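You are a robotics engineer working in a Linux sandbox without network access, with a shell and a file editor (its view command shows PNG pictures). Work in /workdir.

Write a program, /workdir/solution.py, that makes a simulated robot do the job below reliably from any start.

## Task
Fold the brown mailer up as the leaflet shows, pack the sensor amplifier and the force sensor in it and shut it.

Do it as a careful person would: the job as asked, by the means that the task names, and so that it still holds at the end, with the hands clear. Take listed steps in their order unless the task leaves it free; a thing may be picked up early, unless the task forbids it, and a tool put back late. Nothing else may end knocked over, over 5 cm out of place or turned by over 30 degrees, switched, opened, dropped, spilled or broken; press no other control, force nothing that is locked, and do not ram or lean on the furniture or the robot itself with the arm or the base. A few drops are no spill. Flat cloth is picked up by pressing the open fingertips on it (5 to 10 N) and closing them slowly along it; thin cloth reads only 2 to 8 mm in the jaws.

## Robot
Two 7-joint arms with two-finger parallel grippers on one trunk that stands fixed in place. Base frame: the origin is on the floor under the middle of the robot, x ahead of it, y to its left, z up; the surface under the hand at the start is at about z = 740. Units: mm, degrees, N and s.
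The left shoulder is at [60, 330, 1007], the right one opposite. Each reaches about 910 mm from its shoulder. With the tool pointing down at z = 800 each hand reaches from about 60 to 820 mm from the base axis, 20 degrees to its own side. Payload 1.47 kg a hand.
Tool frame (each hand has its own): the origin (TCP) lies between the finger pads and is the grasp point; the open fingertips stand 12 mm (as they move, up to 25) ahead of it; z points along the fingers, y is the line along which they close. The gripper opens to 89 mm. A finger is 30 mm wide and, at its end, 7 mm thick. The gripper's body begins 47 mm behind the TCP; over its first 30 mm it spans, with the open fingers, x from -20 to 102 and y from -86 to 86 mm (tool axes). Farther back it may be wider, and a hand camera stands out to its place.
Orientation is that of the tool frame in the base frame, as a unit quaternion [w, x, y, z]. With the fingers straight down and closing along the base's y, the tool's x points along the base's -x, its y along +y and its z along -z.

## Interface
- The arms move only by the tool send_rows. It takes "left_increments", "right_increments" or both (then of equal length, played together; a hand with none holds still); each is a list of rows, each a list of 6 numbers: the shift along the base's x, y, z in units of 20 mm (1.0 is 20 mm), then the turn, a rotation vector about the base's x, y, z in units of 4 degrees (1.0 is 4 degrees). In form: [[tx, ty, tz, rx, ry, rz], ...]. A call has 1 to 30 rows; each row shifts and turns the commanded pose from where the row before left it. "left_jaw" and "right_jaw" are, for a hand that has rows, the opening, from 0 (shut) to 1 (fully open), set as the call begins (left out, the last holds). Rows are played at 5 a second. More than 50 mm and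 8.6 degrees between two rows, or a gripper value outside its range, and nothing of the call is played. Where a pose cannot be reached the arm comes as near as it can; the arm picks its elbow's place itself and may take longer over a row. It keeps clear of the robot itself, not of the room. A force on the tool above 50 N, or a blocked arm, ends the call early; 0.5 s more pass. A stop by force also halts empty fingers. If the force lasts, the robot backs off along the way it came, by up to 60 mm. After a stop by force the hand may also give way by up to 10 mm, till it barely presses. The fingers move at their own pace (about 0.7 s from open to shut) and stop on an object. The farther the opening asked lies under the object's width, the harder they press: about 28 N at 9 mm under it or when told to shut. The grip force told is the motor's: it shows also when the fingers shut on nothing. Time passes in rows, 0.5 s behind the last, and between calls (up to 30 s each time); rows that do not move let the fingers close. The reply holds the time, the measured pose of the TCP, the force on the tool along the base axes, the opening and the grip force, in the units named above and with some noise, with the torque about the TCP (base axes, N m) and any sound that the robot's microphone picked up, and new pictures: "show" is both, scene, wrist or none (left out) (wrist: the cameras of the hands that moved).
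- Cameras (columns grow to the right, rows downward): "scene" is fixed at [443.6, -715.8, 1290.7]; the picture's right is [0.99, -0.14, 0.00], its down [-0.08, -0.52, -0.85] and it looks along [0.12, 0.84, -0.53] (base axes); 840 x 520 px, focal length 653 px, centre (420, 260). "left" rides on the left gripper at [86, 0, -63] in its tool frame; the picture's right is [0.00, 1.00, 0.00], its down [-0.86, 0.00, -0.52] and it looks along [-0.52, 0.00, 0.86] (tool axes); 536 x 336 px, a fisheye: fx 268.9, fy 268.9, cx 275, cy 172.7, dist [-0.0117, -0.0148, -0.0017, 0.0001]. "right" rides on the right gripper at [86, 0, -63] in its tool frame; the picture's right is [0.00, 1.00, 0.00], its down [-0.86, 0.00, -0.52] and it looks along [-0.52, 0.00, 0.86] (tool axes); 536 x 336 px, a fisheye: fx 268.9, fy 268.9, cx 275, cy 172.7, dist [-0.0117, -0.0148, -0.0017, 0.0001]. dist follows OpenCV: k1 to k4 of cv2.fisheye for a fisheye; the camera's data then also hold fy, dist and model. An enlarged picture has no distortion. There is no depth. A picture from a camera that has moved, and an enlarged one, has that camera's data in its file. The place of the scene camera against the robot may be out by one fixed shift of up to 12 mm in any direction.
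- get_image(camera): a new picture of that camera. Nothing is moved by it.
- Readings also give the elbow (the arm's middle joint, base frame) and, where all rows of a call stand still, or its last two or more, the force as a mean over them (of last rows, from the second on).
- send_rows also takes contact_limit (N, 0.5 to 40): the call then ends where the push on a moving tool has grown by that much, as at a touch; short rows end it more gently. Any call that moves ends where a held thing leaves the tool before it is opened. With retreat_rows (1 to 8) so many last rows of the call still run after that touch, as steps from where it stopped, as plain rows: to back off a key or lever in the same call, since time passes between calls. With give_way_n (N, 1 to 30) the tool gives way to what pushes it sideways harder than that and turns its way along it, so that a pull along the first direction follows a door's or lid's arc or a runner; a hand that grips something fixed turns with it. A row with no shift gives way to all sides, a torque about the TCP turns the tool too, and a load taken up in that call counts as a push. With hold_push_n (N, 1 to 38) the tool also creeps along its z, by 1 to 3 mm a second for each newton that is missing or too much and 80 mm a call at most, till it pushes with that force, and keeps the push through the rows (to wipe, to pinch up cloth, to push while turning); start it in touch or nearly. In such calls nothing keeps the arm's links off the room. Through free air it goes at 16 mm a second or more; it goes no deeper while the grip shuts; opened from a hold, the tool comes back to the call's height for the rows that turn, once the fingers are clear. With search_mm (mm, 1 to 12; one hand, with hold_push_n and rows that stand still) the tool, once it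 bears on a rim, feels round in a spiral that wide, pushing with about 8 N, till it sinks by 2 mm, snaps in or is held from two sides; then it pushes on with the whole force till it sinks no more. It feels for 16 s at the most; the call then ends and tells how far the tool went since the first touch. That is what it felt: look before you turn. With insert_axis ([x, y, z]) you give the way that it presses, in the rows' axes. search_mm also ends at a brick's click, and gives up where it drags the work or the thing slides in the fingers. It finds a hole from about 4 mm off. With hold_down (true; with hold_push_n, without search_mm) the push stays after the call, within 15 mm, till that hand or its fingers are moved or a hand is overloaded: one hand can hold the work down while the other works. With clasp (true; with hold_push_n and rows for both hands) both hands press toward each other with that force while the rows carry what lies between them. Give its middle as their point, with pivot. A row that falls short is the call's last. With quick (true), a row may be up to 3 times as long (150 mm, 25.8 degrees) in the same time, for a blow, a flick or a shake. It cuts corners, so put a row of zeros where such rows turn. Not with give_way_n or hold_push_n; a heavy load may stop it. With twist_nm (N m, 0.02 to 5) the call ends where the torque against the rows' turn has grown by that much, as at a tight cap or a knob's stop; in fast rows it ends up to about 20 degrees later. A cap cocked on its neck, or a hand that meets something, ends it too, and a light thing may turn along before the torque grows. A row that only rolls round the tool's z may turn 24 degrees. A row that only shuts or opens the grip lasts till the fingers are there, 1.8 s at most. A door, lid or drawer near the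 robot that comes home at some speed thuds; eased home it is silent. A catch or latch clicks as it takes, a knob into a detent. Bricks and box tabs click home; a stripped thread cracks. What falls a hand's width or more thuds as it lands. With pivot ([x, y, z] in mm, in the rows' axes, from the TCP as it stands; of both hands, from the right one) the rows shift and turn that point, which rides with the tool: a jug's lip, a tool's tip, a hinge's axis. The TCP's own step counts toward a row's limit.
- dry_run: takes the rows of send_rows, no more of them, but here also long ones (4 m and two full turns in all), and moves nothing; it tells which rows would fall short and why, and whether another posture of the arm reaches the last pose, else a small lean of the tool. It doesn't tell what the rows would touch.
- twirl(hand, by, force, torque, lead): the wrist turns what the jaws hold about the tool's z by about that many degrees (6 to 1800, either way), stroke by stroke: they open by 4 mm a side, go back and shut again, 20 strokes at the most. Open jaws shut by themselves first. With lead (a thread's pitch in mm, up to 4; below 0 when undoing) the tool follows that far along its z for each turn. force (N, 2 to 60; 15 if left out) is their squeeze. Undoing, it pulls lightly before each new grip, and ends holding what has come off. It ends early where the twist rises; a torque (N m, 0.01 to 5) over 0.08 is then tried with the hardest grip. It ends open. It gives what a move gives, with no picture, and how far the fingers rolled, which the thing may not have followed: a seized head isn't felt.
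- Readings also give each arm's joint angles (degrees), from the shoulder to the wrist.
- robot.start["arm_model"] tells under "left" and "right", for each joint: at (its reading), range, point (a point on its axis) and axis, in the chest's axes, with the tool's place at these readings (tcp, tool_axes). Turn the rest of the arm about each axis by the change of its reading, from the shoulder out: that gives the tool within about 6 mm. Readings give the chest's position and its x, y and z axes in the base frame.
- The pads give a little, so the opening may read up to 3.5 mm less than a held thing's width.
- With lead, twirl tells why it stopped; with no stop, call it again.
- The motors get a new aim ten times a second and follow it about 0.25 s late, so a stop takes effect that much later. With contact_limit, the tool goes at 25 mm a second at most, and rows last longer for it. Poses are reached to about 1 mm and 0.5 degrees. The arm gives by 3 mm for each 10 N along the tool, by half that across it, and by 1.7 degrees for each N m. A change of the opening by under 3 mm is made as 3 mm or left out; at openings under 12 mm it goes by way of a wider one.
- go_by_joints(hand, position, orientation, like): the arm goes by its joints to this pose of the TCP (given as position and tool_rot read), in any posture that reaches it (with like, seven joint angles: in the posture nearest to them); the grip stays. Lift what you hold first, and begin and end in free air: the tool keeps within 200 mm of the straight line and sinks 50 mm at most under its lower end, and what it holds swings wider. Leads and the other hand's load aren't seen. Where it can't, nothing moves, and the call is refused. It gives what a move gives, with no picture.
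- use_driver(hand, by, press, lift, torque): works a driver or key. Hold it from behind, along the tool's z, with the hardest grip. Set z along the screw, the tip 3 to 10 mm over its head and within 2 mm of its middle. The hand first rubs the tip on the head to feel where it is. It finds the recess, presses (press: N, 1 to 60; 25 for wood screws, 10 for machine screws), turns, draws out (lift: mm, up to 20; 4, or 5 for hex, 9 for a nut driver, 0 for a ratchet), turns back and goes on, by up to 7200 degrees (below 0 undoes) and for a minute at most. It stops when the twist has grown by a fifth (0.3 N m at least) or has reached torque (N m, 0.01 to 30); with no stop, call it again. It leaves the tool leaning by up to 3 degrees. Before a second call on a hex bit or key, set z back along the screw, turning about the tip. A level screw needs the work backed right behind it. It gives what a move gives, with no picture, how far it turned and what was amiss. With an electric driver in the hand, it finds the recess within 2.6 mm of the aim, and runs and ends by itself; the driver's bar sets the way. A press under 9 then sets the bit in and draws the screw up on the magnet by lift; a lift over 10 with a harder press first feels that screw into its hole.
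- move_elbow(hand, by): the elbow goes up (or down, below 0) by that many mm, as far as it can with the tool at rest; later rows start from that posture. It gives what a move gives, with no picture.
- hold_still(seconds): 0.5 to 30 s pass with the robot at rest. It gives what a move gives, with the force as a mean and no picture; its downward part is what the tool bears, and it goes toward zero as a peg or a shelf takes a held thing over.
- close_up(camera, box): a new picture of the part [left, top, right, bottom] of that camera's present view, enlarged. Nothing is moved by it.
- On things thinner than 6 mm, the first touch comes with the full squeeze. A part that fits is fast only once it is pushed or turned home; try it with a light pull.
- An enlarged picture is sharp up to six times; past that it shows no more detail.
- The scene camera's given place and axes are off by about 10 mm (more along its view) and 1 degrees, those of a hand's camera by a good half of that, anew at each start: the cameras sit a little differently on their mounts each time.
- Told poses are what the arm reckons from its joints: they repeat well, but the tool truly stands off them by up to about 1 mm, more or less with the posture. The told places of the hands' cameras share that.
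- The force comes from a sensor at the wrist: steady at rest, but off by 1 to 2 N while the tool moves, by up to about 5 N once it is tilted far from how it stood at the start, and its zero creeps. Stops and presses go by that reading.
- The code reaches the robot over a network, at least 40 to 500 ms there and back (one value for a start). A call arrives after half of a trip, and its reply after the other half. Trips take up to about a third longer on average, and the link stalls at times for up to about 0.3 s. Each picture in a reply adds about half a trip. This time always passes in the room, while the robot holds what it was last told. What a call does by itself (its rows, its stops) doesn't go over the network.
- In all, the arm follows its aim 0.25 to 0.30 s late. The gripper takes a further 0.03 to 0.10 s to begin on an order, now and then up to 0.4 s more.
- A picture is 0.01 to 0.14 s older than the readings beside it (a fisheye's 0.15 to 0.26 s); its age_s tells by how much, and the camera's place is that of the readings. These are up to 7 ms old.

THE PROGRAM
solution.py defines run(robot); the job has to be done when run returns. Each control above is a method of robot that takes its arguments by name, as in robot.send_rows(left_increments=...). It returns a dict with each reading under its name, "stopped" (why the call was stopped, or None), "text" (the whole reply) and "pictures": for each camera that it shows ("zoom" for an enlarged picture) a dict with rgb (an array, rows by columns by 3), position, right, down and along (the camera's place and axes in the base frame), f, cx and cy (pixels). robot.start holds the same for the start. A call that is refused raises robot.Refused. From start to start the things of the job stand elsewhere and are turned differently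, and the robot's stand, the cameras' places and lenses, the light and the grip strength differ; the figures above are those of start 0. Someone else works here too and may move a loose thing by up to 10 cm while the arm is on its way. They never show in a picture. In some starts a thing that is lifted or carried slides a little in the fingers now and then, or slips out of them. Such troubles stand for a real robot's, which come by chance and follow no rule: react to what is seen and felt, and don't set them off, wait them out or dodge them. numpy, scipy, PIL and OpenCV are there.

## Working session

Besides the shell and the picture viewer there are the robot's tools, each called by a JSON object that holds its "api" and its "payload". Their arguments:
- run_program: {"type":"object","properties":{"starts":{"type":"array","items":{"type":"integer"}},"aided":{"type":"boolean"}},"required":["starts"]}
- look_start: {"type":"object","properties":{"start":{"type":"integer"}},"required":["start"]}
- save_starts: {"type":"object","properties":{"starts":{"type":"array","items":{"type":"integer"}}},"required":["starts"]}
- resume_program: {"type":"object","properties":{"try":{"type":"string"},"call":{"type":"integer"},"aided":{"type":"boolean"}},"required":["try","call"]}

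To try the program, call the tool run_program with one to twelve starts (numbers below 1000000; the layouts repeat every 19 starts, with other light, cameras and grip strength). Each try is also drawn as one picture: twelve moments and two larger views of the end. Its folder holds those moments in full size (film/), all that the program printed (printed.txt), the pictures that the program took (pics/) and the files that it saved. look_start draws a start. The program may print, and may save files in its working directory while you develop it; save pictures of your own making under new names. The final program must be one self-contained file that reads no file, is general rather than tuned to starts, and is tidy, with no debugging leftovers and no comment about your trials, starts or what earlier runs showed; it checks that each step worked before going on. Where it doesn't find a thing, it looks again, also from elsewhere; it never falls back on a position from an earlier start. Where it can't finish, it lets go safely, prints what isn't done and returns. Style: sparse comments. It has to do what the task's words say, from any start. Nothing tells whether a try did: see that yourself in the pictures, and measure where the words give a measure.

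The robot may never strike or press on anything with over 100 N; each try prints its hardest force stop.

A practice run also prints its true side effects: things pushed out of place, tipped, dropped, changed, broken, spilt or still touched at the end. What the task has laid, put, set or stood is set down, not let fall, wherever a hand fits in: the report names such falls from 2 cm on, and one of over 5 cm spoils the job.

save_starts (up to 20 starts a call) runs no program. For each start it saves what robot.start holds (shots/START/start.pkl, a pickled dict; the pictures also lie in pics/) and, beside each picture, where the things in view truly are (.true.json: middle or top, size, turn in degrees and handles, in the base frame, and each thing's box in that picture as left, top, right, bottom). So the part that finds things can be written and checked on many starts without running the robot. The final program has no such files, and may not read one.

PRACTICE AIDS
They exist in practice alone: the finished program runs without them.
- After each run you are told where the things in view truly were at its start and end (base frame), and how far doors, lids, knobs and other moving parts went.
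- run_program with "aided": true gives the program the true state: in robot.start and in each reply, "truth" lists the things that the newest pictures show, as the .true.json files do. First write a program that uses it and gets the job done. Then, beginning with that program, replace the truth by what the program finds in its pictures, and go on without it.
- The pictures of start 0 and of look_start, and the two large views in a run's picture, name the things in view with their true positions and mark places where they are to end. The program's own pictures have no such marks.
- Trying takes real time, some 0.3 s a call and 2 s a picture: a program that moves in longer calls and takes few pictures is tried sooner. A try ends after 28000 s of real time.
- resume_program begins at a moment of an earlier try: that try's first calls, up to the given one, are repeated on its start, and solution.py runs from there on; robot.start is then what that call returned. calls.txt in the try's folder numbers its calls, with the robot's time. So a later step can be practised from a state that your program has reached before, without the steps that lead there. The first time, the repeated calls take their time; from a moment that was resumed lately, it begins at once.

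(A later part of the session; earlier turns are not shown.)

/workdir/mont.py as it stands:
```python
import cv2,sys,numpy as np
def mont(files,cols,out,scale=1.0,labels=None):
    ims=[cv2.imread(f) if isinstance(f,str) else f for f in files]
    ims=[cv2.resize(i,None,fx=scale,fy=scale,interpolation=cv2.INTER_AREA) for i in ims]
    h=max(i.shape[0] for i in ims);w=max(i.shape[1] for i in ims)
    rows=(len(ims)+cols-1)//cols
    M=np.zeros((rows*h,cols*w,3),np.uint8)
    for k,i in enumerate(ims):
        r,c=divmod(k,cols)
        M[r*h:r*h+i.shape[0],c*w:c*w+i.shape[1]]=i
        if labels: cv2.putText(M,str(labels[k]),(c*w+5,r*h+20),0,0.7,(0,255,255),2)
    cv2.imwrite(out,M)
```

```bash
cd /workdir && cat pack.py job.py devx.py; cat zm.py vt.py
```

```text
PACKING_LEAN, GRIP_HEIGHT = 12, 12


class Item:
    """A thing to pack. Its spot is x, y and the direction across which it is gripped."""

    def __init__(self, name, detect, width, radius, room):
        self.name, self.detect, self.width, self.radius, self.room = name, detect, width, radius, room
        self.round = width == 2 * radius
        self.spot = None

    def see(self, views, around=(590, -20), extent=(300, 480), height=0.0, cell=1.5):
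        """The spot on which the pictures agree best, if any."""
        points = grid(np.subtract(around[:2], extent), np.add(around[:2], extent), cell, height)
        found = np.array([one for view in views for one in self.detect(view, points, cell)]).reshape(-1, 4)
        near = np.linalg.norm(found[:, None, 1:3] - found[:, 1:3], axis=2) < 25
        support = near @ found[:, 0] + 0.01 * found[:, 0]
        return found[support.argmax(), 1:] if support.max(initial=0) > 0.45 else None

    def grasp(self, hand, spot, height, lean=PACKING_LEAN):
        rot = about_z(spot[2]) @ attitude(0, lean, 180)
        return np.array([spot[0], spot[1], TABLE + height]) - (tip_ahead(self.width) - 4) * rot[:, 2], rot


class Packer(Worker):
    def route(self, hand, goal, height, jaws=None):
        """Goes there around the lid, if that is up."""
        if "back" not in self.box.folds:
            return self.travel({hand: goal}, jaws, height)
        start = self.arms.aim[hand]
        ends = [self.box.from_base(pose[0]) for pose in (start, goal)]
        level = max(height + 15, ends[1][2])
        path = [raised(start, max(0, level - ends[0][2]))]
        if min(end[0] for end in ends) < 100 < max(end[0] for end in ends):
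            path += [(self.box.to_base((end[0], SIDE[hand] * max(235, abs(end[1])), level)), pose[1]) for end, pose in zip(ends, (start, goal))]
        return self.arms.move({hand: path + [raised(goal, level - ends[1][2]), goal]}, jaws)

    def search(self, item):
        self.arms.move({hand: (np.r_[position[:2], max(position[2], TABLE + 230)], rot) for hand, (position, rot) in self.arms.aim.items()})
        views = []
        for look in TABLE_LOOKS + SPARE_LOOKS:
            views += self.eyes.look_at_table(*look)
            item.spot = item.see(views)
            if item.spot is not None:
                return
        raise Unfinished("the %s is nowhere to be seen" % item.name)

    def plan_grasp(self, item):
        """The hand, the spot with the direction of that hand's grip, and the lean at which it reaches."""
        hand = LEFT if item.spot[1] > WORK[1] else RIGHT
        side, (x, y, direction) = SIDE[hand], item.spot
        if item.round:
            direction = np.clip(np.degrees(np.arctan2(y - 330 * side, x - 60)), -20, 20)
        spot = np.array([x, y, side * ((side * direction + 30) % 180 - 30)])
        leans = PACKING_LEAN, 0, 25, -15, 35, -30
        return hand, spot, leans[int(np.argmax([min(10, spare_reach(hand, item.grasp(hand, spot, 85, lean))) for lean in leans]))]

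    def holds(self, hand, item):
        return abs(self.arms.width(hand) - item.width + 1) < 5

    def pick(self, item):
        """Takes the item and lifts it; gives the hand and its lean."""
        arms = self.arms
        for _ in range(8):
            hand, spot, lean = self.plan_grasp(item)
            self.stand_by(OTHER[hand])
            self.route(hand, item.grasp(hand, spot, 85, lean), 110, {hand: item.width + 30})
            item.spot = item.see(self.eyes.look([hand]), spot, (150, 150), cell=0.8)
            DEV.item(item)
            if item.spot is None:
                self.search(item)
                continue
            same_hand, now, _ = self.plan_grasp(item)
            if same_hand != hand or np.abs(now - spot).max() > 12:
                continue
            arms.move({hand: item.grasp(hand, now, 32, lean)}, step=25)
            if arms.move({hand: item.grasp(hand, now, GRIP_HEIGHT, lean)}, step=5, contact_limit=6):
                arms.grip(hand, 0)
                arms.move({hand: item.grasp(hand, now, 45, lean)}, step=15)
                if self.holds(hand, item):
                    return hand, lean
            arms.move({hand: arms.aim[hand]}, {hand: FULL})
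            arms.move({hand: item.grasp(hand, now, 85, lean)})
        raise Unfinished("the %s could not be picked up" % item.name)

    def stand_by(self, hand):
        goal = np.array([430, WORK[1] + 300 * SIDE[hand], TABLE + 170]), attitude(0)
        if np.linalg.norm(self.arms.aim[hand][0] - goal[0]) > 10:
            self.route(hand, goal, 150)

    def put(self, item, hand, lean, goal, floor, height, opening):
        """Sets the held item down at the goal; tells whether it got there."""
        arms = self.arms
        self.route(hand, item.grasp(hand, goal, height, lean), height - 15)
        aim = np.array(goal, float)
        for _ in range(3):
            if not self.holds(hand, item):
                break
            seen = item.see(self.eyes.look([hand]), aim, (70, 70), height - GRIP_HEIGHT, 0.8)
            DEV.held(item, seen, aim)
            if seen is not None:
                along = about_z(goal[2])[:2, 0]
                aim[:2] += along * ((goal[:2] - seen[:2]) @ along)
            arms.move({hand: item.grasp(hand, aim, height, lean)})
            arms.move({hand: item.grasp(hand, aim, floor + GRIP_HEIGHT - 4, lean)}, step=5, contact_limit=4)
            DEV.show('set', [hand])
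            if not self.holds(hand, item):
                break
            if arms.pose(hand)[0][2] < item.grasp(hand, aim, floor + GRIP_HEIGHT + 10, lean)[0][2]:
                arms.grip(hand, item.width + opening)
                arms.move({hand: item.grasp(hand, aim, 90, lean)}, step=20)
                item.spot = np.array(goal, float)
                return True
            arms.move({hand: item.grasp(hand, aim, height, lean)}, step=20)
        else:
            raise Unfinished("the %s could not be set down" % item.name)
        arms.move({hand: raised(arms.aim[hand], 60)})
        self.search(item)
        return False

    def park(self, item, table, allowed, unwanted):
        """Moves the item to the nearest bare place that is allowed, and if possible not unwanted."""
        own = np.linalg.norm(table.points[..., :2] - item.spot[:2], axis=2)
        bare = table.CELL * ndimage.distance_transform_edt(table.bare | (own < item.radius + 8))
        fits = allowed & (bare > item.radius + 10)
        cost = own + table.points[..., 0] + 1000 * unwanted - 3 * np.minimum(bare, item.radius + 30)
        spots = [np.r_[point[:2], 0] for point in table.points[fits][np.argsort(cost[fits])]]
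        hand, _, lean = self.plan_grasp(item)
        spot = next((spot for spot in spots if min(spare_reach(hand, item.grasp(hand, spot, 85, angle)) for angle in (lean, PACKING_LEAN)) > 20), None)
        if spot is None:
            raise Unfinished("there is no room for the %s" % item.name)
        DEV.say('park', item.name, item.spot, spot)
        self.put(item, *self.pick(item), spot, 0, 50, 20)

    def is_packed(self, item, views):
        spot = item.see(views, self.box.place, (90, 110), CARD, 0.8)
        if spot is not None:
            item.spot = spot
            u, v, _ = self.box.from_base([*spot[:2], 0])
            DEV.say('packed?', item.name, np.array([u, v, spot[2]]))
            return abs(u) < 25 and abs(v) < 56
        return False

    def pack(self, item, side):
        for _ in range(4):
            hand, lean = self.pick(item)
            goal = np.r_[self.box.to_base((3, 28.5 * side, 0))[:2], self.box.place[2]]
            self.put(item, hand, lean, goal, CARD, 88, 5)
            if self.is_packed(item, self.measure([hand], ("lid",), target=(-20, 0, 0), lean=35)):
                return
            self.search(item)
        raise Unfinished("the %s would not go in" % item.name)


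WORK = np.array([470.0, -55.0, 0.0])
BLANK = [panel[3] for panel in PANELS.values()]
HANDS_ROOM = strip(-135, 130, -310, 310)
TABLE_LOOKS = [(560, -35, 165, 0, 5, 0, 390), (670, -45, 200, 0, 5, 180, 330)]
SPARE_LOOKS = [(440, -45, 230, 0, 10, 0, 380), (600, -45, 330, 0, 0, 0, 350), (720, -45, 140, 0, 12, 180, 350)]


class Job:
    def __init__(self, robot):
        self.arms, self.box = Arms(robot), Box()
        self.eyes = Eyes(self.arms)
        self.walls, self.packer, self.lid = (kind(self.arms, self.eyes, self.box) for kind in (Walls, Packer, Lid))
        self.items = Item("sensor amplifier", amplifiers, 42, 41, 55), Item("force sensor", force_sensors, 50, 25, 30)
        self.table = None

    def survey(self):
        """Finds the flat blank, the items and the bare table. The blank also shows how the cameras sit."""
        for attempt in range(4):
            views = [view for look in TABLE_LOOKS + SPARE_LOOKS[:attempt] for view in self.eyes.look_at_table(*look)]
            place, score = search_blank(views)
            x, y = np.clip(place[:2] + 50 * about_z(place[2])[:2, 0], (450, -130), (570, 80))
            views += self.eyes.look_at_table(x, y, 0, 90, 45, 90, 280) + self.eyes.look_at_table(x, y, 130, 180, 0, 0, 270)
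            self.box.place, _, share = fit_mailer(views, place, {}, mounts=list(self.eyes.mounts.values()))
            for item in self.items:
                item.spot = item.see(views)
                DEV.item(item)
            DEV.compare(self.box.place, {}, (), share, score)
            if share > 0.5 and all(item.spot is not None for item in self.items):
                self.table = TableMap(views)
                return
        raise Unfinished("the blank and the two items were not all found")

    def packing_place(self):
        return np.array([np.clip(self.table.front_edge + 62, WORK[0], 510), WORK[1], 0])

    def lay_out(self):
        """Slides the blank to where both hands reach it and clears the room around it."""
        for hand in sorted(SIDE, key=lambda hand: SIDE[hand] * self.arms.aim[hand][0][1]):
            self.arms.go_by_joints(hand, (np.array([440, 270 * SIDE[hand], 1000.0]), attitude(90 * SIDE[hand])))
        for _ in range(9):
            self.survey()
            table, place = self.table, self.box.place
            in_place = np.all(np.abs(place - WORK) < (22, 22, 9))
            room = table.clearance([place if in_place else WORK, WORK, self.packing_place()], BLANK + [HANDS_ROOM])
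            path = room if in_place else table.clearance(np.linspace(place, WORK, 12), BLANK)
            blank = table.clearance([place], BLANK)

            def rides(item):
                return not in_place and blank[table.cell(item.spot)] < -8 and np.linalg.norm(item.spot[:2] - place[:2]) > 130

            in_way = [item for item in self.items if path[table.cell(item.spot)] < item.room and not rides(item)]
            for item in in_way:
                apart = [np.linalg.norm(table.points[..., :2] - other.spot[:2], axis=2) > 120 for other in self.items if other is not item]
                self.packer.park(item, table, (path > item.room + 6) & apart[0], room < item.room + 6)
            if in_way:
                self.walls.travel({hand: raised(self.arms.aim[hand], 100) for hand in SIDE})
            elif in_place:
                return
            else:
                self.walls.drag(WORK)

    def raise_walls(self):
        walls = self.walls
        walls.raise_front(RIGHT)
        walls.carry(RIGHT, WORK)
        walls.measure([LEFT], ("front",))
        walls.swing(RIGHT)
        walls.measure([LEFT], ("back", "lid"))
        walls.crease_front(RIGHT)
        walls.measure([LEFT], ("back", "lid"))
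        walls.carry(RIGHT, self.packing_place())

    def fold_ears(self):
        walls = self.walls
        for hand in (LEFT, RIGHT):
            if hand == RIGHT:
                walls.swap_pinch(LEFT)
            walls.measure([hand], ("back", "lid"))
            walls.fold_ear(hand, 1)
            walls.fold_ear(hand, -1)
            DEV.ears(hand)

    def roll_sides(self):
        walls = self.walls
        walls.right_back_wall(RIGHT)
        walls.measure([RIGHT], ("back", "lid"))
        walls.roll_side(RIGHT)
        walls.measure([RIGHT], ("back", "lid"))
        walls.swap_pinch(RIGHT)
        walls.measure([LEFT], ("back", "lid"))
        walls.roll_side(LEFT)
        walls.measure([LEFT], ("back", "lid"))
        walls.unpinch(RIGHT)
        walls.measure(list(SIDE), ("back", "lid"))

    def pack(self):
        for item, side in zip(self.items, (1, -1)):
            self.packer.pack(item, side)

    def fold_flaps(self):
        lid, arms = self.lid, self.arms
        lid.measure(list(SIDE), ("back", "lid"))
        lid.pinch_wing(RIGHT)
        lid.fold_wing(LEFT)
        lid.fold_tuck(LEFT)
        lid.hold_side(LEFT)
        arms.grip(RIGHT, 50)
        arms.back_off(RIGHT, 85)
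        lid.fold_wing(RIGHT, along=34, approach=False)
        arms.grip(LEFT, 26)
        arms.back_off(LEFT, 60)
        lid.measure(list(SIDE), ("back", "lid", "tuck", "left wing", "right wing"), target=(0, 20, 70), lean=52)

    def shut(self):
        lid = self.lid
        lid.close(RIGHT)
        lid.measure(list(SIDE), ("lid",))
        lid.press_shut(RIGHT)
        lid.measure(list(SIDE), ("lid",))


def run(robot):
    job = Job(robot)
    DEV.attach(robot, job)
    steps = [
        ("laying the blank out", job.lay_out),
        ("raising the front and back wall", job.raise_walls),
        ("folding the ears in", job.fold_ears),
        ("rolling the side walls over", job.roll_sides),
        ("packing the amplifier and the force sensor", job.pack),
        ("folding the lid's wings and tuck", job.fold_flaps),
        ("shutting the lid", job.shut),
    ]
    steps = DEV.steps(steps)
    for index, (_, step) in enumerate(steps):
        try:
            step()
        except (Unfinished, robot.Refused) as reason:
            print("Stopped because %s. Not done: %s." % (reason, "; ".join(name for name, _ in steps[index:])))
            return
    print("The mailer is folded, packed and shut.")

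np.set_printoptions(precision=1, suppress=True, linewidth=200)
from scipy.spatial import cKDTree
def short(n):
    return n[13:].replace('left ', 'L').replace('right ', 'R').replace(' wall', '').replace('wall ', '').replace('front ear', 'fe').replace('back ear', 'be').replace('lid wing', 'wing').replace(' flap', '')
FIX={'front wall':(-46,0),'back wall':(46.2,0),'left outer wall':(0,80.7),'right outer wall':(0,-80.7)}
def hand_points(w):
    t=tip_ahead(w);B=[((-20,20),(-50,50),(-80,-47)),((-37,37),(-50,50),(-165,-80)),((-57,-30),(-16,16),(-122,-77)),((79,105),(-13,13),(-93,-67)),((-42,42),(-42,42),(-290,-165))]
    for s in (1,-1):
        for x,a,b,d0,d1 in ((14,0,6.5,0,39),(9,0,12.5,7,42),(14,0,18,42,55),(14,10,50,60,72)):
            B.append(((-x,x),sorted((s*(w/2+a),s*(w/2+b))),(t-d1,t-d0)))
    return np.vstack([np.stack(np.meshgrid(*[np.linspace(a,b,2+int((b-a)/14)) for a,b in box]),-1).reshape(-1,3) for box in B])
FIX.update({'lid':(104.2,0)})
class Dev:
    FIRST,LAST,STATE=0,9,None
    def attach(s,robot,job):
        import json
        s.r=robot;s.job=job;s.a=arms=job.arms;s.box=job.box;s.T={};s.fresh={};s.gap=s.slack=s.near=999;s.n=0;s.log=open('log.txt','w')
        s.aided='truth' in robot.start
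        for n in('send_rows','hold_still','get_image','go_by_joints'):
            def wrap(n):
                f=getattr(robot,n)
                def g(**k):
                    rep=f(**k);s.n+=1
                    if n=='get_image':
                        for t in rep.get('truth') or []: s.T[t['name']]=t;s.fresh[t['name']]=t
                    else:
                        if n!='hold_still': s.fresh={}
                        extra=[l[:110] for l in rep['text'].split('\n') if l and not l.startswith(('left_','right_','clock','chest','left joints','right joints','stops so far'))]
                        if extra: print('  #%d'%s.n,' | '.join(extra).replace('; the commanded pose is now the measured one','').replace('stopped in ',''))
                    return rep
                return g
            setattr(s,n,wrap(n))
        arms.robot=s
        om=arms.move
        def move(paths,jaws=None,**k):
            s.check(paths,jaws or {})
            ok=om(paths,jaws,**k)
            if not ok and 'contact_limit' not in k and not (k.get('step')==20 and not arms.reading['stopped']): print('  !! #%d'%s.n,list(paths),(arms.reading['stopped'] or 'astray')[:100],[(arms.pose(h)[0]-(p[-1] if isinstance(p,list) else p)[0]) for h,p in paths.items()])
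            return ok
        arms.move=move
    def steps(s,steps):
        import pickle,base64
        job=s.job
        if s.STATE:
            st=pickle.loads(base64.b64decode(s.STATE));job.box.place,job.box.folds=st['place'],st['folds']
            for h in SIDE: job.eyes.mounts[h][:]=st['mounts'][h]
            for i,p in zip(job.items,st['spots']): i.spot=p
            job.arms.aim=st['aim'];s.n=st['n']
            if st['edge']: job.table=type('T',(),{'front_edge':st['edge']})
        def wrap(k,name,f):
            def g():
                st=dict(place=job.box.place,folds=job.box.folds,mounts=job.eyes.mounts,spots=[i.spot for i in job.items],aim=job.arms.aim,edge=job.table and job.table.front_edge,n=s.n)
                open('state%d.txt'%k,'wb').write(base64.b64encode(pickle.dumps(st)))
                print('== %d %s #%d t%.0f'%(k,f.__name__,s.n,s.a.reading['clock']),'gap %.0f slack %.0f'%(s.gap,s.slack));s.gap=s.slack=999
                f()
            return name,g
        return [wrap(k,*x) for k,x in enumerate(steps)][s.FIRST:s.LAST+1]
    def check(s,paths,jaws):
        if not paths: return
        P=s.a.subdivide({h:p if isinstance(p,list) else [p] for h,p in paths.items()},40)
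        H={h:hand_points(jaws.get(h,s.a.width(h))) for h in SIDE}
        for i in range(len(list(P.values())[0])):
            q={h:P[h][i] if h in P else s.a.aim[h] for h in SIDE}
            if np.linalg.norm(q[LEFT][0]-q[RIGHT][0])<330:
                W={h:H[h]@q[h][1].T+q[h][0] for h in SIDE}
                s.gap=min(s.gap,cKDTree(W[LEFT]).query(W[RIGHT],distance_upper_bound=100)[0].min())
            for h in P: s.slack=min(s.slack,spare_reach(h,q[h]))
    def true_place(s):
        A=[];B=[];m=s.fresh.get('brown mailer')
        for t in s.fresh.values():
            n=t['name'][13:]
            if n in FIX and (n!='lid' or 'back' not in s.box.folds): A.append(FIX[n]);B.append(t['pivot'][:2])
        if m is None: return np.full(3,np.nan)
        A=np.array(A+[(0,0)],float);B=np.array(B+[m['centre'][:2]],float);a=(m['yaw']+180)%180-90
        if len(A)>2:
            x=A-A.mean(0);y=B-B.mean(0)
            a=np.clip((a+np.degrees(np.arctan2((x[:,0]*y[:,1]-x[:,1]*y[:,0]).sum(),(x*y).sum())))/2,a-.5,a+.5)
        return np.r_[(B-A@about_z(a)[:2,:2].T).mean(0),a]
    def compare(s,place,folds,free,share,score=None):
        import json
        t=s.true_place();A={t['name'][13:].replace(' wall','').replace(' flap','').replace('lid wing','wing'):t['now'] for t in s.fresh.values() if 'now' in t}
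        print('#%d'%s.n,place,'err',place-t if s.aided else '','q%.2f'%share,' '.join('%s %.0f'%(n,folds[n])+('/%.0f'%A[n] if n in A else '') for n in free),'score %.2f'%score if score else '')
        s.log.write(json.dumps(dict(n=s.n,place=list(place),folds=folds,true=list(t),angles=A,prior=[list(s.box.place),s.box.folds],mounts={h:list(m) for h,m in s.job.eyes.mounts.items()}))+'\n');s.log.flush()
        new={short('brown mailer '+n):round(a) for n,a in A.items() if n not in free}
        old=getattr(s,'old',{});ch={n:a for n,a in new.items() if abs(a-old.get(n,0))>1.5};s.old={**old,**ch}
        if ch: print('    ',' '.join('%s %d'%x for x in sorted(ch.items())))
    def item(s,item):
        t=s.T.get(item.name)
        print('   ',item.name[:6],item.spot,(item.spot-[*t['centre'][:2],0 if item.round else item.spot[2]-((item.spot[2]-t['yaw']+90)%180-90)]) if t and item.spot is not None else '')
    def held(s,item,seen,aim):
        t=s.fresh.get(item.name)
        print('    held',None if seen is None else seen-aim,t and (np.array(t['centre'][:2])-aim[:2],t['tilt']))
    def ears(s,hand):
        w=s.job.walls;b=s.box
        for t,rot,dist in(((0,70,30),attitude(90,35,90),200),((40,90,20),attitude(0,20,180),240),((-30,90,20),about_z(-25)@attitude(90,45,70),240)):
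            w.travel({hand:b.tool(hand,*view_pose(t,rot,dist))},{hand:0},120) if t[0]!=40 else w.travel({hand:b.tool(hand,*view_pose((40,150,20),rot,300))},{hand:0},120)
            s.job.eyes.look([hand]);s.compare(b.place,b.folds,(),0)
        w.travel({hand:b.view(hand)})
    def say(s,*a): print('   ',*a)
    def show(s,tag='',hands=(LEFT,RIGHT)):
        o=[]
        for h in hands:
            p,R=s.a.pose(h);w=s.a.width(h);q=s.box.from_base(p+tip_ahead(w)*R[:,2])
            if q[2]<130: o.append('%s %s F%s w%.1f'%(h[0].upper(),q,about_z(-s.box.place[2])@s.a.force(h),w))
        print('  ',tag,*[' '.join(x.split()) for x in o])
DEV=Dev()
import sys,glob
from mont import *
d=sorted(glob.glob('runs/*'))[-1] if len(sys.argv)<2 or sys.argv[1]=='-' else glob.glob('runs/%03d*'%int(sys.argv[1]))[0]
f=[x for x in sorted(glob.glob(d+'/pics/*.png')) if '/000_' not in x]
if len(sys.argv)>4: f=eval('f[%s]'%sys.argv[4]) if ':' in sys.argv[4] else [f[int(i)] for i in sys.argv[4].split(',')]
cols=int(sys.argv[2]) if len(sys.argv)>2 else 3
sc=float(sys.argv[3]) if len(sys.argv)>3 else 0.6
mont(f,cols,'v/a.png',sc,[x.split('/')[-1][:-4] for x in f]);print(d,len(f))
import json,glob,pickle,time
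exec(open('core.py').read()+open('see.py').read())
np.set_printoptions(precision=2, suppress=True, linewidth=200)
from mont import mont
def load(f):
    j=json.load(open(f[:-4]+'.json'));j={k:(np.array(v) if isinstance(v,list) else v) for k,v in j.items()}
    j['rgb']=cv2.imread(f)[...,::-1].copy();j['hand']=f[:-4].split('_')[-1];j['name']=f.split('/')[-1][:-4];return j
def pics(run,skip0=True):
    return [load(f) for f in sorted(glob.glob(run+'/pics/*.png')) if ('/000_' not in f or not skip0) and f.endswith(('left.png','right.png'))]
FIX={'front wall':(-46,0),'back wall':(46.2,0),'left outer wall':(0,80.6),'right outer wall':(0,-80.6),'lid':(104.2,0),'tuck flap':(194,0),'left wall top':(0,138.8),'right wall top':(0,-138.8),'left inner wall':(0,143.6),'right inner wall':(0,-143.6)}
def true_place(T):
    A=[(0,0)];B=[T['brown mailer']['centre'][:2]]
    for n,p in FIX.items():
        if 'brown mailer '+n in T: A.append(p);B.append(T['brown mailer '+n]['pivot'][:2])
    A=np.array(A,float);B=np.array(B,float);x=A-A.mean(0);y=B-B.mean(0)
    a=np.degrees(np.arctan2((x[:,0]*y[:,1]-x[:,1]*y[:,0]).sum(),(x*y).sum())) if len(A)>2 else (T['brown mailer']['yaw']+180)%180-90
    return np.r_[(B-A@about_z(a)[:2,:2].T).mean(0),a]
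def draw(view,rim,m=None,k=2):
    im=cv2.resize(np.clip(view.rgb[...,::-1]*210,0,255).astype('u1'),None,fx=k,fy=k,interpolation=cv2.INTER_CUBIC)
    for p in view.project(rim[:,0]): cv2.circle(im,tuple(int(x) for x in (p+.5)*k),1,(255,0,0),-1)
    if m:
        for p in m[2]: cv2.circle(im,tuple(int(x) for x in (p+.5)*k),1,(0,0,255),-1)
    return im
```

```bash
cd /workdir && ls runs/043*; cat runs/043*/printed.txt | cut -c1-220
```

```text
calls.txt
film
film.png
log.txt
pics
printed.txt
solution.py
state0.txt
state1.txt
state2.txt
state3.txt
state4.txt
== 0 lay_out #0 t0 gap 999 slack 999
    sensor [712.1 262.9 138.8] [ 0.1 -0.1 -0.2]
    force  [ 708.5 -189.5    0. ] [ 3.5 -1.5  0. ]
#18 [589.8 -48.2 -38. ] err [1.7 0.2 0.1] q0.79  score 0.79
  #23 stops so far: 1, the hardest at 50 N | row 8 (right hand): the force on the tool passed its limit at 50 N (the readings are from after the
  !! #23 ['right'] stopped in row 8 (right hand): the force on the tool passed its limit at 50 N (the readings are from [array([95.2, -4.8,  4.8])]
   drag R [ 3.6 -11.6 2.1] F[-1.3 0.2 2.7] w85.0
  #24 stops so far: 1, the hardest at 50 N
  #25 stops so far: 1, the hardest at 50 N
  #26 stops so far: 1, the hardest at 50 N
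  #27 stops so far: 1, the hardest at 50 N
  #30 stops so far: 1, the hardest at 50 N
  #31 stops so far: 1, the hardest at 50 N
  #34 stops so far: 1, the hardest at 50 N
  #35 stops so far: 1, the hardest at 50 N
  #38 stops so far: 1, the hardest at 50 N
  #39 stops so far: 1, the hardest at 50 N
    sensor [712.4 263.  139.4] [0.4 0.  0.4]
    force  [ 704.  -174.5    0. ] [3.  0.5 0. ]
#41 [574.6 -46.9 -32.8] err [1.4 0.1 0.2] q0.81  score 0.80
  #42 stops so far: 1, the hardest at 50 N
  #43 stops so far: 1, the hardest at 50 N
  #44 stops so far: 1, the hardest at 50 N
  #45 stops so far: 1, the hardest at 50 N
  #46 stops so far: 1, the hardest at 50 N
   drag R [-63.8 -51.1 -19.8] F[3.1 2.6 8.6] w89.7
  #47 stops so far: 1, the hardest at 50 N | row 2 (right hand): the held thing left the tool
  #48 stops so far: 1, the hardest at 50 N
  #49 stops so far: 1, the hardest at 50 N
  #50 stops so far: 1, the hardest at 50 N
  #51 stops so far: 1, the hardest at 50 N
  #54 stops so far: 1, the hardest at 50 N
  #55 stops so far: 1, the hardest at 50 N
  #58 stops so far: 1, the hardest at 50 N
  #59 stops so far: 1, the hardest at 50 N
  #62 stops so far: 1, the hardest at 50 N
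  #63 stops so far: 1, the hardest at 50 N
    sensor [712.2 263.2 139.4] [0.2 0.2 0.4]
    force  [ 660.5 -137.     0. ] [ 1.5 -1.   0. ]
#65 [505.5 -44.  -18.5] err [ 1.7 -0.5  0.4] q0.89  score 0.69
  #66 stops so far: 1, the hardest at 50 N
  #67 stops so far: 1, the hardest at 50 N
  #68 stops so far: 1, the hardest at 50 N
  #69 stops so far: 1, the hardest at 50 N
  #70 stops so far: 1, the hardest at 50 N
   drag R [ -7.1 -13.1 -5.1] F[ 3.1 1.2 10.6] w87.4
  #71 stops so far: 1, the hardest at 50 N | row 2 (right hand): the held thing left the tool
  #72 stops so far: 1, the hardest at 50 N
  #73 stops so far: 1, the hardest at 50 N
  #74 stops so far: 1, the hardest at 50 N
  #75 stops so far: 1, the hardest at 50 N
  #78 stops so far: 1, the hardest at 50 N
  #79 stops so far: 1, the hardest at 50 N
  #82 stops so far: 1, the hardest at 50 N
  #83 stops so far: 1, the hardest at 50 N
  #86 stops so far: 1, the hardest at 50 N
  #87 stops so far: 1, the hardest at 50 N
    sensor [712.5 262.8 139.4] [ 0.5 -0.2  0.4]
    force  [ 653. -119.    0.] [ 2. -2.  0.]
#89 [487.8 -46.6 -11.4] err [ 1.6 -0.2  0.5] q0.89  score 0.67
  #90 stops so far: 1, the hardest at 50 N
  #91 stops so far: 1, the hardest at 50 N
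  #92 stops so far: 1, the hardest at 50 N
  #93 stops so far: 1, the hardest at 50 N
  #94 stops so far: 1, the hardest at 50 N
   drag R [ 9.7 -5.1 0.5] F[ 5.3 2.2 15.2] w88.1
  #95 stops so far: 1, the hardest at 50 N | row 2 (right hand): the held thing left the tool
  #96 stops so far: 1, the hardest at 50 N
  #97 stops so far: 1, the hardest at 50 N
  #98 stops so far: 1, the hardest at 50 N
  #99 stops so far: 1, the hardest at 50 N
  #102 stops so far: 1, the hardest at 50 N
  #103 stops so far: 1, the hardest at 50 N
  #106 stops so far: 1, the hardest at 50 N
  #107 stops so far: 1, the hardest at 50 N
  #110 stops so far: 1, the hardest at 50 N
  #111 stops so far: 1, the hardest at 50 N
    sensor [711.9 263.1 139.4] [-0.1  0.1  0.4]
    force  [ 647. -110.    0.] [ 2. -1.  0.]
#113 [478.6 -49.7  -7.5] err [ 1.6 -0.8  0.4] q0.92  score 0.65
    park force sensor [ 647. -110.    0.] [ 680. -215.    0.]
  #114 stops so far: 1, the hardest at 50 N
  #115 stops so far: 1, the hardest at 50 N
  #116 stops so far: 1, the hardest at 50 N
    force  [ 649.8 -107.2    0. ] [4.8 1.8 0. ]
  #118 stops so far: 1, the hardest at 50 N
  #119 stops so far: 1, the hardest at 50 N
  #120 stops so far: 1, the hardest at 50 N
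  #121 stops so far: 1, the hardest at 50 N
  #122 stops so far: 1, the hardest at 50 N
  #123 stops so far: 1, the hardest at 50 N
    held [2.  0.4 0. ] (array([-5.,  0.]), 0)
  #125 stops so far: 1, the hardest at 50 N
  #126 stops so far: 1, the hardest at 50 N | row 9 (right hand): the force on the tool changed by as much as was asked; the commanded pose now l
   set R [ 220.7 -137.6 5.9] F[0.1 0.6 0. ] w49.5
  #127 stops so far: 1, the hardest at 50 N
  #128 stops so far: 1, the hardest at 50 N
  #129 stops so far: 1, the hardest at 50 N
  #130 stops so far: 1, the hardest at 50 N
  #131 stops so far: 1, the hardest at 50 N
  #134 stops so far: 1, the hardest at 50 N
  #135 stops so far: 1, the hardest at 50 N
  #138 stops so far: 1, the hardest at 50 N
  #139 stops so far: 1, the hardest at 50 N
  #142 stops so far: 1, the hardest at 50 N
  #143 stops so far: 1, the hardest at 50 N
    sensor [712.2 262.9 139.4] [ 0.2 -0.1  0.4]
    force  [ 675.5 -215.     0. ] [1.5 0.  0. ]
#145 [478.5 -49.7  -7.5] err [ 1.4 -0.8  0.4] q0.96  score 0.69
== 1 raise_walls #145 t252 gap 71 slack 90
  #146 stops so far: 1, the hardest at 50 N
  #147 left hand out of reach, approached as far as the arm can: row 6 (row 6: joint 1 at its end (1 is at the should | stops so far: 1, the hardest at 50 N
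  !! #147 ['left'] astray [array([-0.1,  4.6, 19.1])]
  #148 left hand out of reach, approached as far as the arm can: row 2 (row 2: joint 1 at its end (1 is at the should | stops so far: 1, the hardest at 50 N
  !! #148 ['left'] astray [array([ 2.1,  5.3, 22.5])]
  #149 stops so far: 1, the hardest at 50 N
  #150 stops so far: 1, the hardest at 50 N
  #151 stops so far: 1, the hardest at 50 N
  #152 stops so far: 1, the hardest at 50 N
  #153 stops so far: 1, the hardest at 50 N
  #154 stops so far: 1, the hardest at 50 N
  #155 stops so far: 1, the hardest at 50 N
   up L [ 29.3 -20.9 8. ] F[-1.4 2.4 26.5] w0.0 R [-76.9 -40.9 22.1] F[-6.4 -0.7 -0.5] w41.0
  #156 stops so far: 1, the hardest at 50 N
  #157 stops so far: 1, the hardest at 50 N
  #158 stops so far: 1, the hardest at 50 N
  #159 stops so far: 1, the hardest at 50 N
  #160 stops so far: 1, the hardest at 50 N
  #161 stops so far: 1, the hardest at 50 N
   up L [ 29.4 -21. 7.8] F[-1.4 2.2 26.5] w0.0 R [-26. -39.6 43.7] F[-0.2 0.7 -0.6] w39.8
  #162 stops so far: 1, the hardest at 50 N
  #163 stops so far: 1, the hardest at 50 N
  #164 stops so far: 1, the hardest at 50 N
  #165 stops so far: 1, the hardest at 50 N
  #166 stops so far: 1, the hardest at 50 N
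   up L [ 29.5 -21.1 7.8] F[-2.5 2.7 27.1] w0.0 R [-68.8 -39.9 23.8] F[ 0.1 0.6 -0.7] w39.8
  #167 stops so far: 1, the hardest at 50 N
  #168 stops so far: 1, the hardest at 50 N
  #169 stops so far: 1, the hardest at 50 N
  #170 stops so far: 1, the hardest at 50 N
  #171 stops so far: 1, the hardest at 50 N
  #172 stops so far: 1, the hardest at 50 N
   up L [ 30.3 -21.3 7.7] F[-0.8 1.7 26.4] w0.0 R [-75.7 -40.4 22.9] F[-7.4 -1.6 0.3] w41.0
  #173 stops so far: 1, the hardest at 50 N
  #174 stops so far: 1, the hardest at 50 N
  #175 stops so far: 1, the hardest at 50 N
  #176 stops so far: 1, the hardest at 50 N
  #177 stops so far: 1, the hardest at 50 N
  #178 stops so far: 1, the hardest at 50 N
   up L [ 30.5 -21.2 7.8] F[ 0.1 1.1 27.5] w0.0 R [-28.2 -40.2 44.1] F[-1. -0.3 -1. ] w39.8
  #179 stops so far: 1, the hardest at 50 N
  #180 stops so far: 1, the hardest at 50 N
  #181 stops so far: 1, the hardest at 50 N
  #182 left hand out of reach, approached as far as the arm can: row 1 (row 1: joint 1 at its end (1 is at the should | stops so far: 1, the hardest at 50 N
  #183 stops so far: 1, the hardest at 50 N
   pinch R [-44.4 -39.7 31.1] F[-0.1 0.4 0. ] w2.0
  #184 stops so far: 1, the hardest at 50 N
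  #185 stops so far: 1, the hardest at 50 N
  #186 stops so far: 1, the hardest at 50 N
#187 [471.  -58.4   0.1] err [ 0.  -1.4  0.1] q0.87 front 90/90 
  #188 stops so far: 1, the hardest at 50 N
  #189 stops so far: 1, the hardest at 50 N
  #190 stops so far: 1, the hardest at 50 N
  #191 stops so far: 1, the hardest at 50 N
  #192 stops so far: 1, the hardest at 50 N
  #193 stops so far: 1, the hardest at 50 N
   swing L [173.1 99.2 10.6] F[-0.8 -0.8 19. ] w0.0 R [134.4 -38.8 84.9] F[1.6 4.2 6.1] w2.0
  #194 stops so far: 1, the hardest at 50 N
  #195 stops so far: 1, the hardest at 50 N
  #196 stops so far: 1, the hardest at 50 N
  #197 stops so far: 1, the hardest at 50 N
  #198 stops so far: 1, the hardest at 50 N
  #199 stops so far: 1, the hardest at 50 N
#200 [470.9 -62.3   0. ] err [ 0.1 -1.5  0.2] q0.81 back 73/72 lid 0/1 
     front 90
  #201 stops so far: 1, the hardest at 50 N
  #202 stops so far: 1, the hardest at 50 N
  #203 stops so far: 1, the hardest at 50 N
  #204 stops so far: 1, the hardest at 50 N
  #205 stops so far: 1, the hardest at 50 N
  #206 stops so far: 1, the hardest at 50 N
  #207 stops so far: 1, the hardest at 50 N
  #208 stops so far: 1, the hardest at 50 N
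   front L [ 15.5 124.2 11.3] F[-1.8 0.6 24.8] w0.0 R [ 1.5 20. 31.9] F[-1.3 0.9 2.4] w19.9
  #209 stops so far: 1, the hardest at 50 N
  #210 stops so far: 1, the hardest at 50 N
  #211 stops so far: 1, the hardest at 50 N
  #212 stops so far: 1, the hardest at 50 N
  #213 stops so far: 1, the hardest at 50 N
  #214 stops so far: 1, the hardest at 50 N
#215 [471.1 -63.4   0.1] err [ 0.1 -1.6  0.1] q0.99 back 72/72 lid 1/1 
     front 87
  #216 stops so far: 1, the hardest at 50 N
== 2 fold_ears #216 t392 gap 10 slack 28
  #217 stops so far: 1, the hardest at 50 N
  #218 stops so far: 1, the hardest at 50 N
#219 [508.8 -55.4   0.1] err [-0.1 -1.3  0.1] q1.03 back 72/72 lid 1/1 
  #220 stops so far: 1, the hardest at 50 N
  #221 stops so far: 1, the hardest at 50 N
  #222 stops so far: 1, the hardest at 50 N
  #223 stops so far: 1, the hardest at 50 N
  #224 stops so far: 1, the hardest at 50 N
  #225 stops so far: 1, the hardest at 50 N
  #226 stops so far: 1, the hardest at 50 N
  #227 stops so far: 1, the hardest at 50 N
  #228 stops so far: 1, the hardest at 50 N
  #229 stops so far: 1, the hardest at 50 N
#230 [508.8 -55.4   0.1] err [-0.2 -1.4  0.1] q0.00  
     Lbe 82 Lfe 82 back 75
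  #231 stops so far: 1, the hardest at 50 N
  #232 stops so far: 1, the hardest at 50 N
#233 [508.8 -55.4   0.1] err [-0.2 -1.4  0.1] q0.00  
  #234 stops so far: 1, the hardest at 50 N
  #235 stops so far: 1, the hardest at 50 N
#236 [508.8 -55.4   0.1] err [-0.1 -1.3  0.1] q0.00  
  #237 stops so far: 1, the hardest at 50 N
  #238 stops so far: 1, the hardest at 50 N
  #239 stops so far: 1, the hardest at 50 N
  #240 stops so far: 1, the hardest at 50 N
  #241 stops so far: 1, the hardest at 50 N
  #242 stops so far: 1, the hardest at 50 N
  #243 stops so far: 1, the hardest at 50 N
  #244 stops so far: 1, the hardest at 50 N
#245 [510.9 -52.4   0.2] err [1.9 0.7 0.2] q1.03 back 75/75 lid 1/1 
  #246 stops so far: 1, the hardest at 50 N
  #247 stops so far: 1, the hardest at 50 N
  #248 stops so far: 1, the hardest at 50 N
  #249 stops so far: 1, the hardest at 50 N
  #250 stops so far: 1, the hardest at 50 N
  #251 stops so far: 1, the hardest at 50 N
  #252 stops so far: 1, the hardest at 50 N
  #253 stops so far: 1, the hardest at 50 N
  #254 stops so far: 1, the hardest at 50 N
  #255 stops so far: 1, the hardest at 50 N
#256 [510.9 -52.4   0.2] err [1.9 0.8 0.2] q0.00  
     Rbe 84 Rfe 81
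  #257 stops so far: 1, the hardest at 50 N
  #258 stops so far: 1, the hardest at 50 N
#259 [510.9 -52.4   0.2] err [1.9 0.8 0.2] q0.00  
  #260 stops so far: 1, the hardest at 50 N
  #261 stops so far: 1, the hardest at 50 N
#262 [510.9 -52.4   0.2] err [1.9 0.7 0.2] q0.00  
  #263 stops so far: 1, the hardest at 50 N
== 3 roll_sides #263 t488 gap 83 slack 70
  #264 stops so far: 1, the hardest at 50 N
  #265 stops so far: 1, the hardest at 50 N
  #266 stops so far: 1, the hardest at 50 N
  #267 stops so far: 1, the hardest at 50 N
  #268 stops so far: 1, the hardest at 50 N
#269 [510.5 -52.4   0.1] err [1.6 0.8 0.1] q1.04 back 86/84 lid 1/2 
     Rwing 2
  #270 stops so far: 1, the hardest at 50 N
  #271 stops so far: 1, the hardest at 50 N
  #272 stops so far: 1, the hardest at 50 N
  #273 stops so far: 1, the hardest at 50 N
  #274 stops so far: 1, the hardest at 50 N
  #275 stops so far: 1, the hardest at 50 N
  #276 stops so far: 1, the hardest at 50 N
  #277 stops so far: 1, the hardest at 50 N
  #278 stops so far: 1, the hardest at 50 N
  #279 stops so far: 1, the hardest at 50 N
  #280 stops so far: 1, the hardest at 50 N
  #281 stops so far: 1, the hardest at 50 N
  #282 stops so far: 1, the hardest at 50 N
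  #283 stops so far: 1, the hardest at 50 N
  #284 stops so far: 1, the hardest at 50 N
   shut L [-48.9 37.1 36.5] F[-0.3 3.4 -0.1] w2.0 R [ 0.6 -77.6 13.2] F[-5. -8.6 24.9] w6.2
  #285 stops so far: 1, the hardest at 50 N
  #286 stops so far: 1, the hardest at 50 N
  #287 stops so far: 1, the hardest at 50 N
  #288 stops so far: 1, the hardest at 50 N
  #289 stops so far: 1, the hardest at 50 N
  #290 heard: click | stops so far: 1, the hardest at 50 N
   seat L [-49.1 35.8 36.2] F[-0.1 2.2 -1.8] w2.0 R [ -2.3 -66.2 50.3] F[-2.2 -2.5 13.7] w0.0
  #291 stops so far: 1, the hardest at 50 N
  #292 stops so far: 1, the hardest at 50 N
  #293 stops so far: 1, the hardest at 50 N
  #294 stops so far: 1, the hardest at 50 N
  #295 stops so far: 1, the hardest at 50 N
#296 [510.4 -52.2  -0. ] err [1.5 0.7 0. ] q1.05 back 89/88 lid 2/2 
     Rfe 89 Rinner 91 Rtop 88
  #297 stops so far: 1, the hardest at 50 N
  #298 stops so far: 1, the hardest at 50 N
  #299 stops so far: 1, the hardest at 50 N
  #300 stops so far: 1, the hardest at 50 N
  #301 stops so far: 1, the hardest at 50 N
  #302 stops so far: 1, the hardest at 50 N
  #303 stops so far: 1, the hardest at 50 N
#304 [509.8 -55.3  -0.1] err [-0.1 -2.2 -0.1] q1.05 back 88/88 lid 2/2 
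     Rbe 89 Router 90
  #305 stops so far: 1, the hardest at 50 N
  #306 stops so far: 1, the hardest at 50 N
  #307 stops so far: 1, the hardest at 50 N
  #308 stops so far: 1, the hardest at 50 N
  #309 stops so far: 1, the hardest at 50 N
  #310 stops so far: 1, the hardest at 50 N
  #311 stops so far: 1, the hardest at 50 N
  #312 stops so far: 1, the hardest at 50 N
  #313 stops so far: 1, the hardest at 50 N
  #314 stops so far: 1, the hardest at 50 N
  #315 stops so far: 1, the hardest at 50 N
  #316 stops so far: 1, the hardest at 50 N
  #317 stops so far: 1, the hardest at 50 N
  #318 stops so far: 1, the hardest at 50 N
  #319 stops so far: 1, the hardest at 50 N
   shut L [ 1.3 78.2 12.5] F[-6.5 11.4 24.1] w6.2 R [-46.1 -37.4 36.7] F[ 0.4 -5.2 -0.1] w2.0
  #320 stops so far: 1, the hardest at 50 N
  #321 stops so far: 1, the hardest at 50 N
  #322 stops so far: 1, the hardest at 50 N
  #323 stops so far: 1, the hardest at 50 N
  #324 stops so far: 1, the hardest at 50 N
  #325 heard: click | stops so far: 1, the hardest at 50 N
   seat L [-2.2 65.9 47.7] F[-2.5 5.6 16.3] w0.0 R [-46.7 -35.7 36.1] F[-0.3 -3. -3.1] w2.0
  #326 stops so far: 1, the hardest at 50 N
  #327 stops so far: 1, the hardest at 50 N
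  #328 stops so far: 1, the hardest at 50 N
  #329 stops so far: 1, the hardest at 50 N
  #330 stops so far: 1, the hardest at 50 N
#331 [508.5 -55.2  -0.2] err [-1.4 -2.1 -0.2] q0.98 back 89/89 lid 4/2 
     Lfe 89 Ltop 95 front 89
  #332 stops so far: 1, the hardest at 50 N
  #333 stops so far: 1, the hardest at 50 N
  #334 stops so far: 1, the hardest at 50 N
  #335 stops so far: 1, the hardest at 50 N
#337 [509.8 -53.4   0.3] err [ 0.8 -0.4  0.3] q0.96 back 90 lid 2 
     Lbe 89 Linner 84 Louter 90
== 4 pack #337 t598 gap 1 slack 138
  #338 stops so far: 1, the hardest at 50 N
  #339 stops so far: 1, the hardest at 50 N
  #340 stops so far: 1, the hardest at 50 N
    sensor [712.5 263.  139.2] [0.5 0.  0.2]
  #342 stops so far: 1, the hardest at 50 N
  #343 stops so far: 1, the hardest at 50 N
  #344 stops so far: 1, the hardest at 50 N
  #345 stops so far: 1, the hardest at 50 N
  #346 stops so far: 1, the hardest at 50 N
  #347 stops so far: 1, the hardest at 50 N
    held [ 0.   0.8 -0.3] (array([ 0.3, -0.2]), 0)
  #349 stops so far: 1, the hardest at 50 N
  #350 stops so far: 1, the hardest at 50 N | row 5 (left hand): the force on the tool changed by as much as was asked; the commanded pose now li
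   set L [ 3.7 28.4 67.4] F[-0.4 0. 0. ] w42.1
  #351 stops so far: 1, the hardest at 50 N
  #352 stops so far: 1, the hardest at 50 N
    held [-0.8  1.6 -0.3] (array([-0.7, -0.2]), 0)
  #354 stops so far: 1, the hardest at 50 N
  #355 stops so far: 1, the hardest at 50 N | row 5 (left hand): the force on the tool changed by as much as was asked; the commanded pose now li
   set L [ 3.9 28.6 67.8] F[-0. -0.2 0.3] w42.1
  #356 stops so far: 1, the hardest at 50 N
  #357 stops so far: 1, the hardest at 50 N
    held [-0.8  0.  -0.3] (array([ 0.5, -0.2]), 1)
  #359 stops so far: 1, the hardest at 50 N
  #360 stops so far: 1, the hardest at 50 N | row 5 (left hand): the force on the tool changed by as much as was asked; the commanded pose now li
   set L [ 3.5 28.6 67.3] F[-0.1 0.1 0.4] w42.1
  #361 stops so far: 1, the hardest at 50 N
Stopped because the sensor amplifier could not be set down. Not done: packing the amplifier and the force sensor; folding the lid's wings and tuck; shutting the lid.
```

```bash
cd /workdir && sed -n '335,360p' runs/043*/calls.txt | cut -c1-250; ls runs/043*/pics | tail -30; ls runs/043*/film
```

```text
335 597.5 s hold_still
336 597.7 s get_image
337 597.9 s get_image
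338 601.7 s send_rows
339 605.6 s send_rows
340 606.9 s hold_still
341 607.0 s get_image
342 608.4 s send_rows
343 609.8 s send_rows
344 611.6 s send_rows
345 613.1 s send_rows
346 619.3 s send_rows
347 620.5 s hold_still
348 620.7 s get_image
349 621.7 s send_rows
350 623.4 s send_rows
351 624.2 s send_rows
352 625.5 s hold_still
353 625.6 s get_image
354 626.6 s send_rows
355 628.3 s send_rows
356 629.2 s send_rows
357 630.4 s hold_still
358 630.5 s get_image
359 631.5 s send_rows
360 633.2 s send_rows
276_left.json
276_left.png
285_right.json
285_right.png
297_right.json
297_right.png
300_right.json
300_right.png
304_right.json
304_right.png
311_right.json
311_right.png
340_right.json
340_right.png
348_left.json
348_left.png
376_left.json
376_left.png
381_left.json
381_left.png
382_right.json
382_right.png
387_left.json
387_left.png
394_left.json
394_left.png
399_left.json
399_left.png
404_left.json
404_left.png
00_0s.png
01_25s.png
02_51s.png
03_89s.png
04_120s.png
05_151s.png
06_199s.png
07_247s.png
08_308s.png
09_432s.png
10_540s.png
11_634s.png
```

```bash
cd /workdir && sed -i "s/if l and not l.startswith(('left_','right_','clock','chest','left joints','right joints','stops so far'))/if l and 'stops so far' not in l and not l.startswith(('left_','right_','clock','chest','left joints','right joints'))/" devx.py && grep -c "'stops so far' not in l" devx.py; ls runs/043*/pics | grep png | tr '\n' ' '; python3 - <<'E'
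import glob
from mont import mont
d=glob.glob('/workdir/runs/043*')[0]
f=sorted(glob.glob(d+'/pics/*.png'))
print([ (i,x.split('/')[-1]) for i,x in enumerate([x for x in f if '/000_' not in x])][36:])
E
```

```text
1
000_left.png 000_right.png 000_scene.png 006_left.png 007_right.png 011_left.png 012_right.png 016_left.png 017_right.png 021_left.png 022_right.png 036_left.png 037_right.png 040_left.png 042_right.png 046_left.png 047_right.png 050_left.png 051_right.png 067_left.png 068_right.png 071_left.png 073_right.png 077_left.png 078_right.png 081_left.png 082_right.png 096_left.png 097_right.png 101_left.png 102_right.png 105_left.png 106_right.png 110_left.png 111_right.png 124_left.png 125_right.png 129_left.png 130_right.png 133_left.png 134_right.png 138_left.png 139_right.png 144_right.png 152_right.png 161_left.png 162_right.png 165_left.png 166_right.png 169_left.png 171_right.png 174_left.png 175_right.png 222_left.png 236_left.png 253_left.png 257_left.png 269_left.png 272_left.png 276_left.png 285_right.png 297_right.png 300_right.png 304_right.png 311_right.png 340_right.png 348_left.png 376_left.png 381_left.png 382_right.png 387_left.png 394_left.png 399_left.png 404_left.png [(36, '133_left.png'), (37, '134_right.png'), (38, '138_left.png'), (39, '139_right.png'), (40, '144_right.png'), (41, '152_right.png'), (42, '161_left.png'), (43, '162_right.png'), (44, '165_left.png'), (45, '166_right.png'), (46, '169_left.png'), (47, '171_right.png'), (48, '174_left.png'), (49, '175_right.png'), (50, '222_left.png'), (51, '236_left.png'), (52, '253_left.png'), (53, '257_left.png'), (54, '269_left.png'), (55, '272_left.png'), (56, '276_left.png'), (57, '285_right.png'), (58, '297_right.png'), (59, '300_right.png'), (60, '304_right.png'), (61, '311_right.png'),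 (62, '340_right.png'), (63, '348_left.png'), (64, '376_left.png'), (65, '381_left.png'), (66, '382_right.png'), (67, '387_left.png'), (68, '394_left.png'), (69, '399_left.png'), (70, '404_left.png')]
```

```bash
cd /workdir && python3 zm.py 43 3 1.0 40,41,54,55,56,58,66,67,68
```

```text
runs/043_start2 9
```

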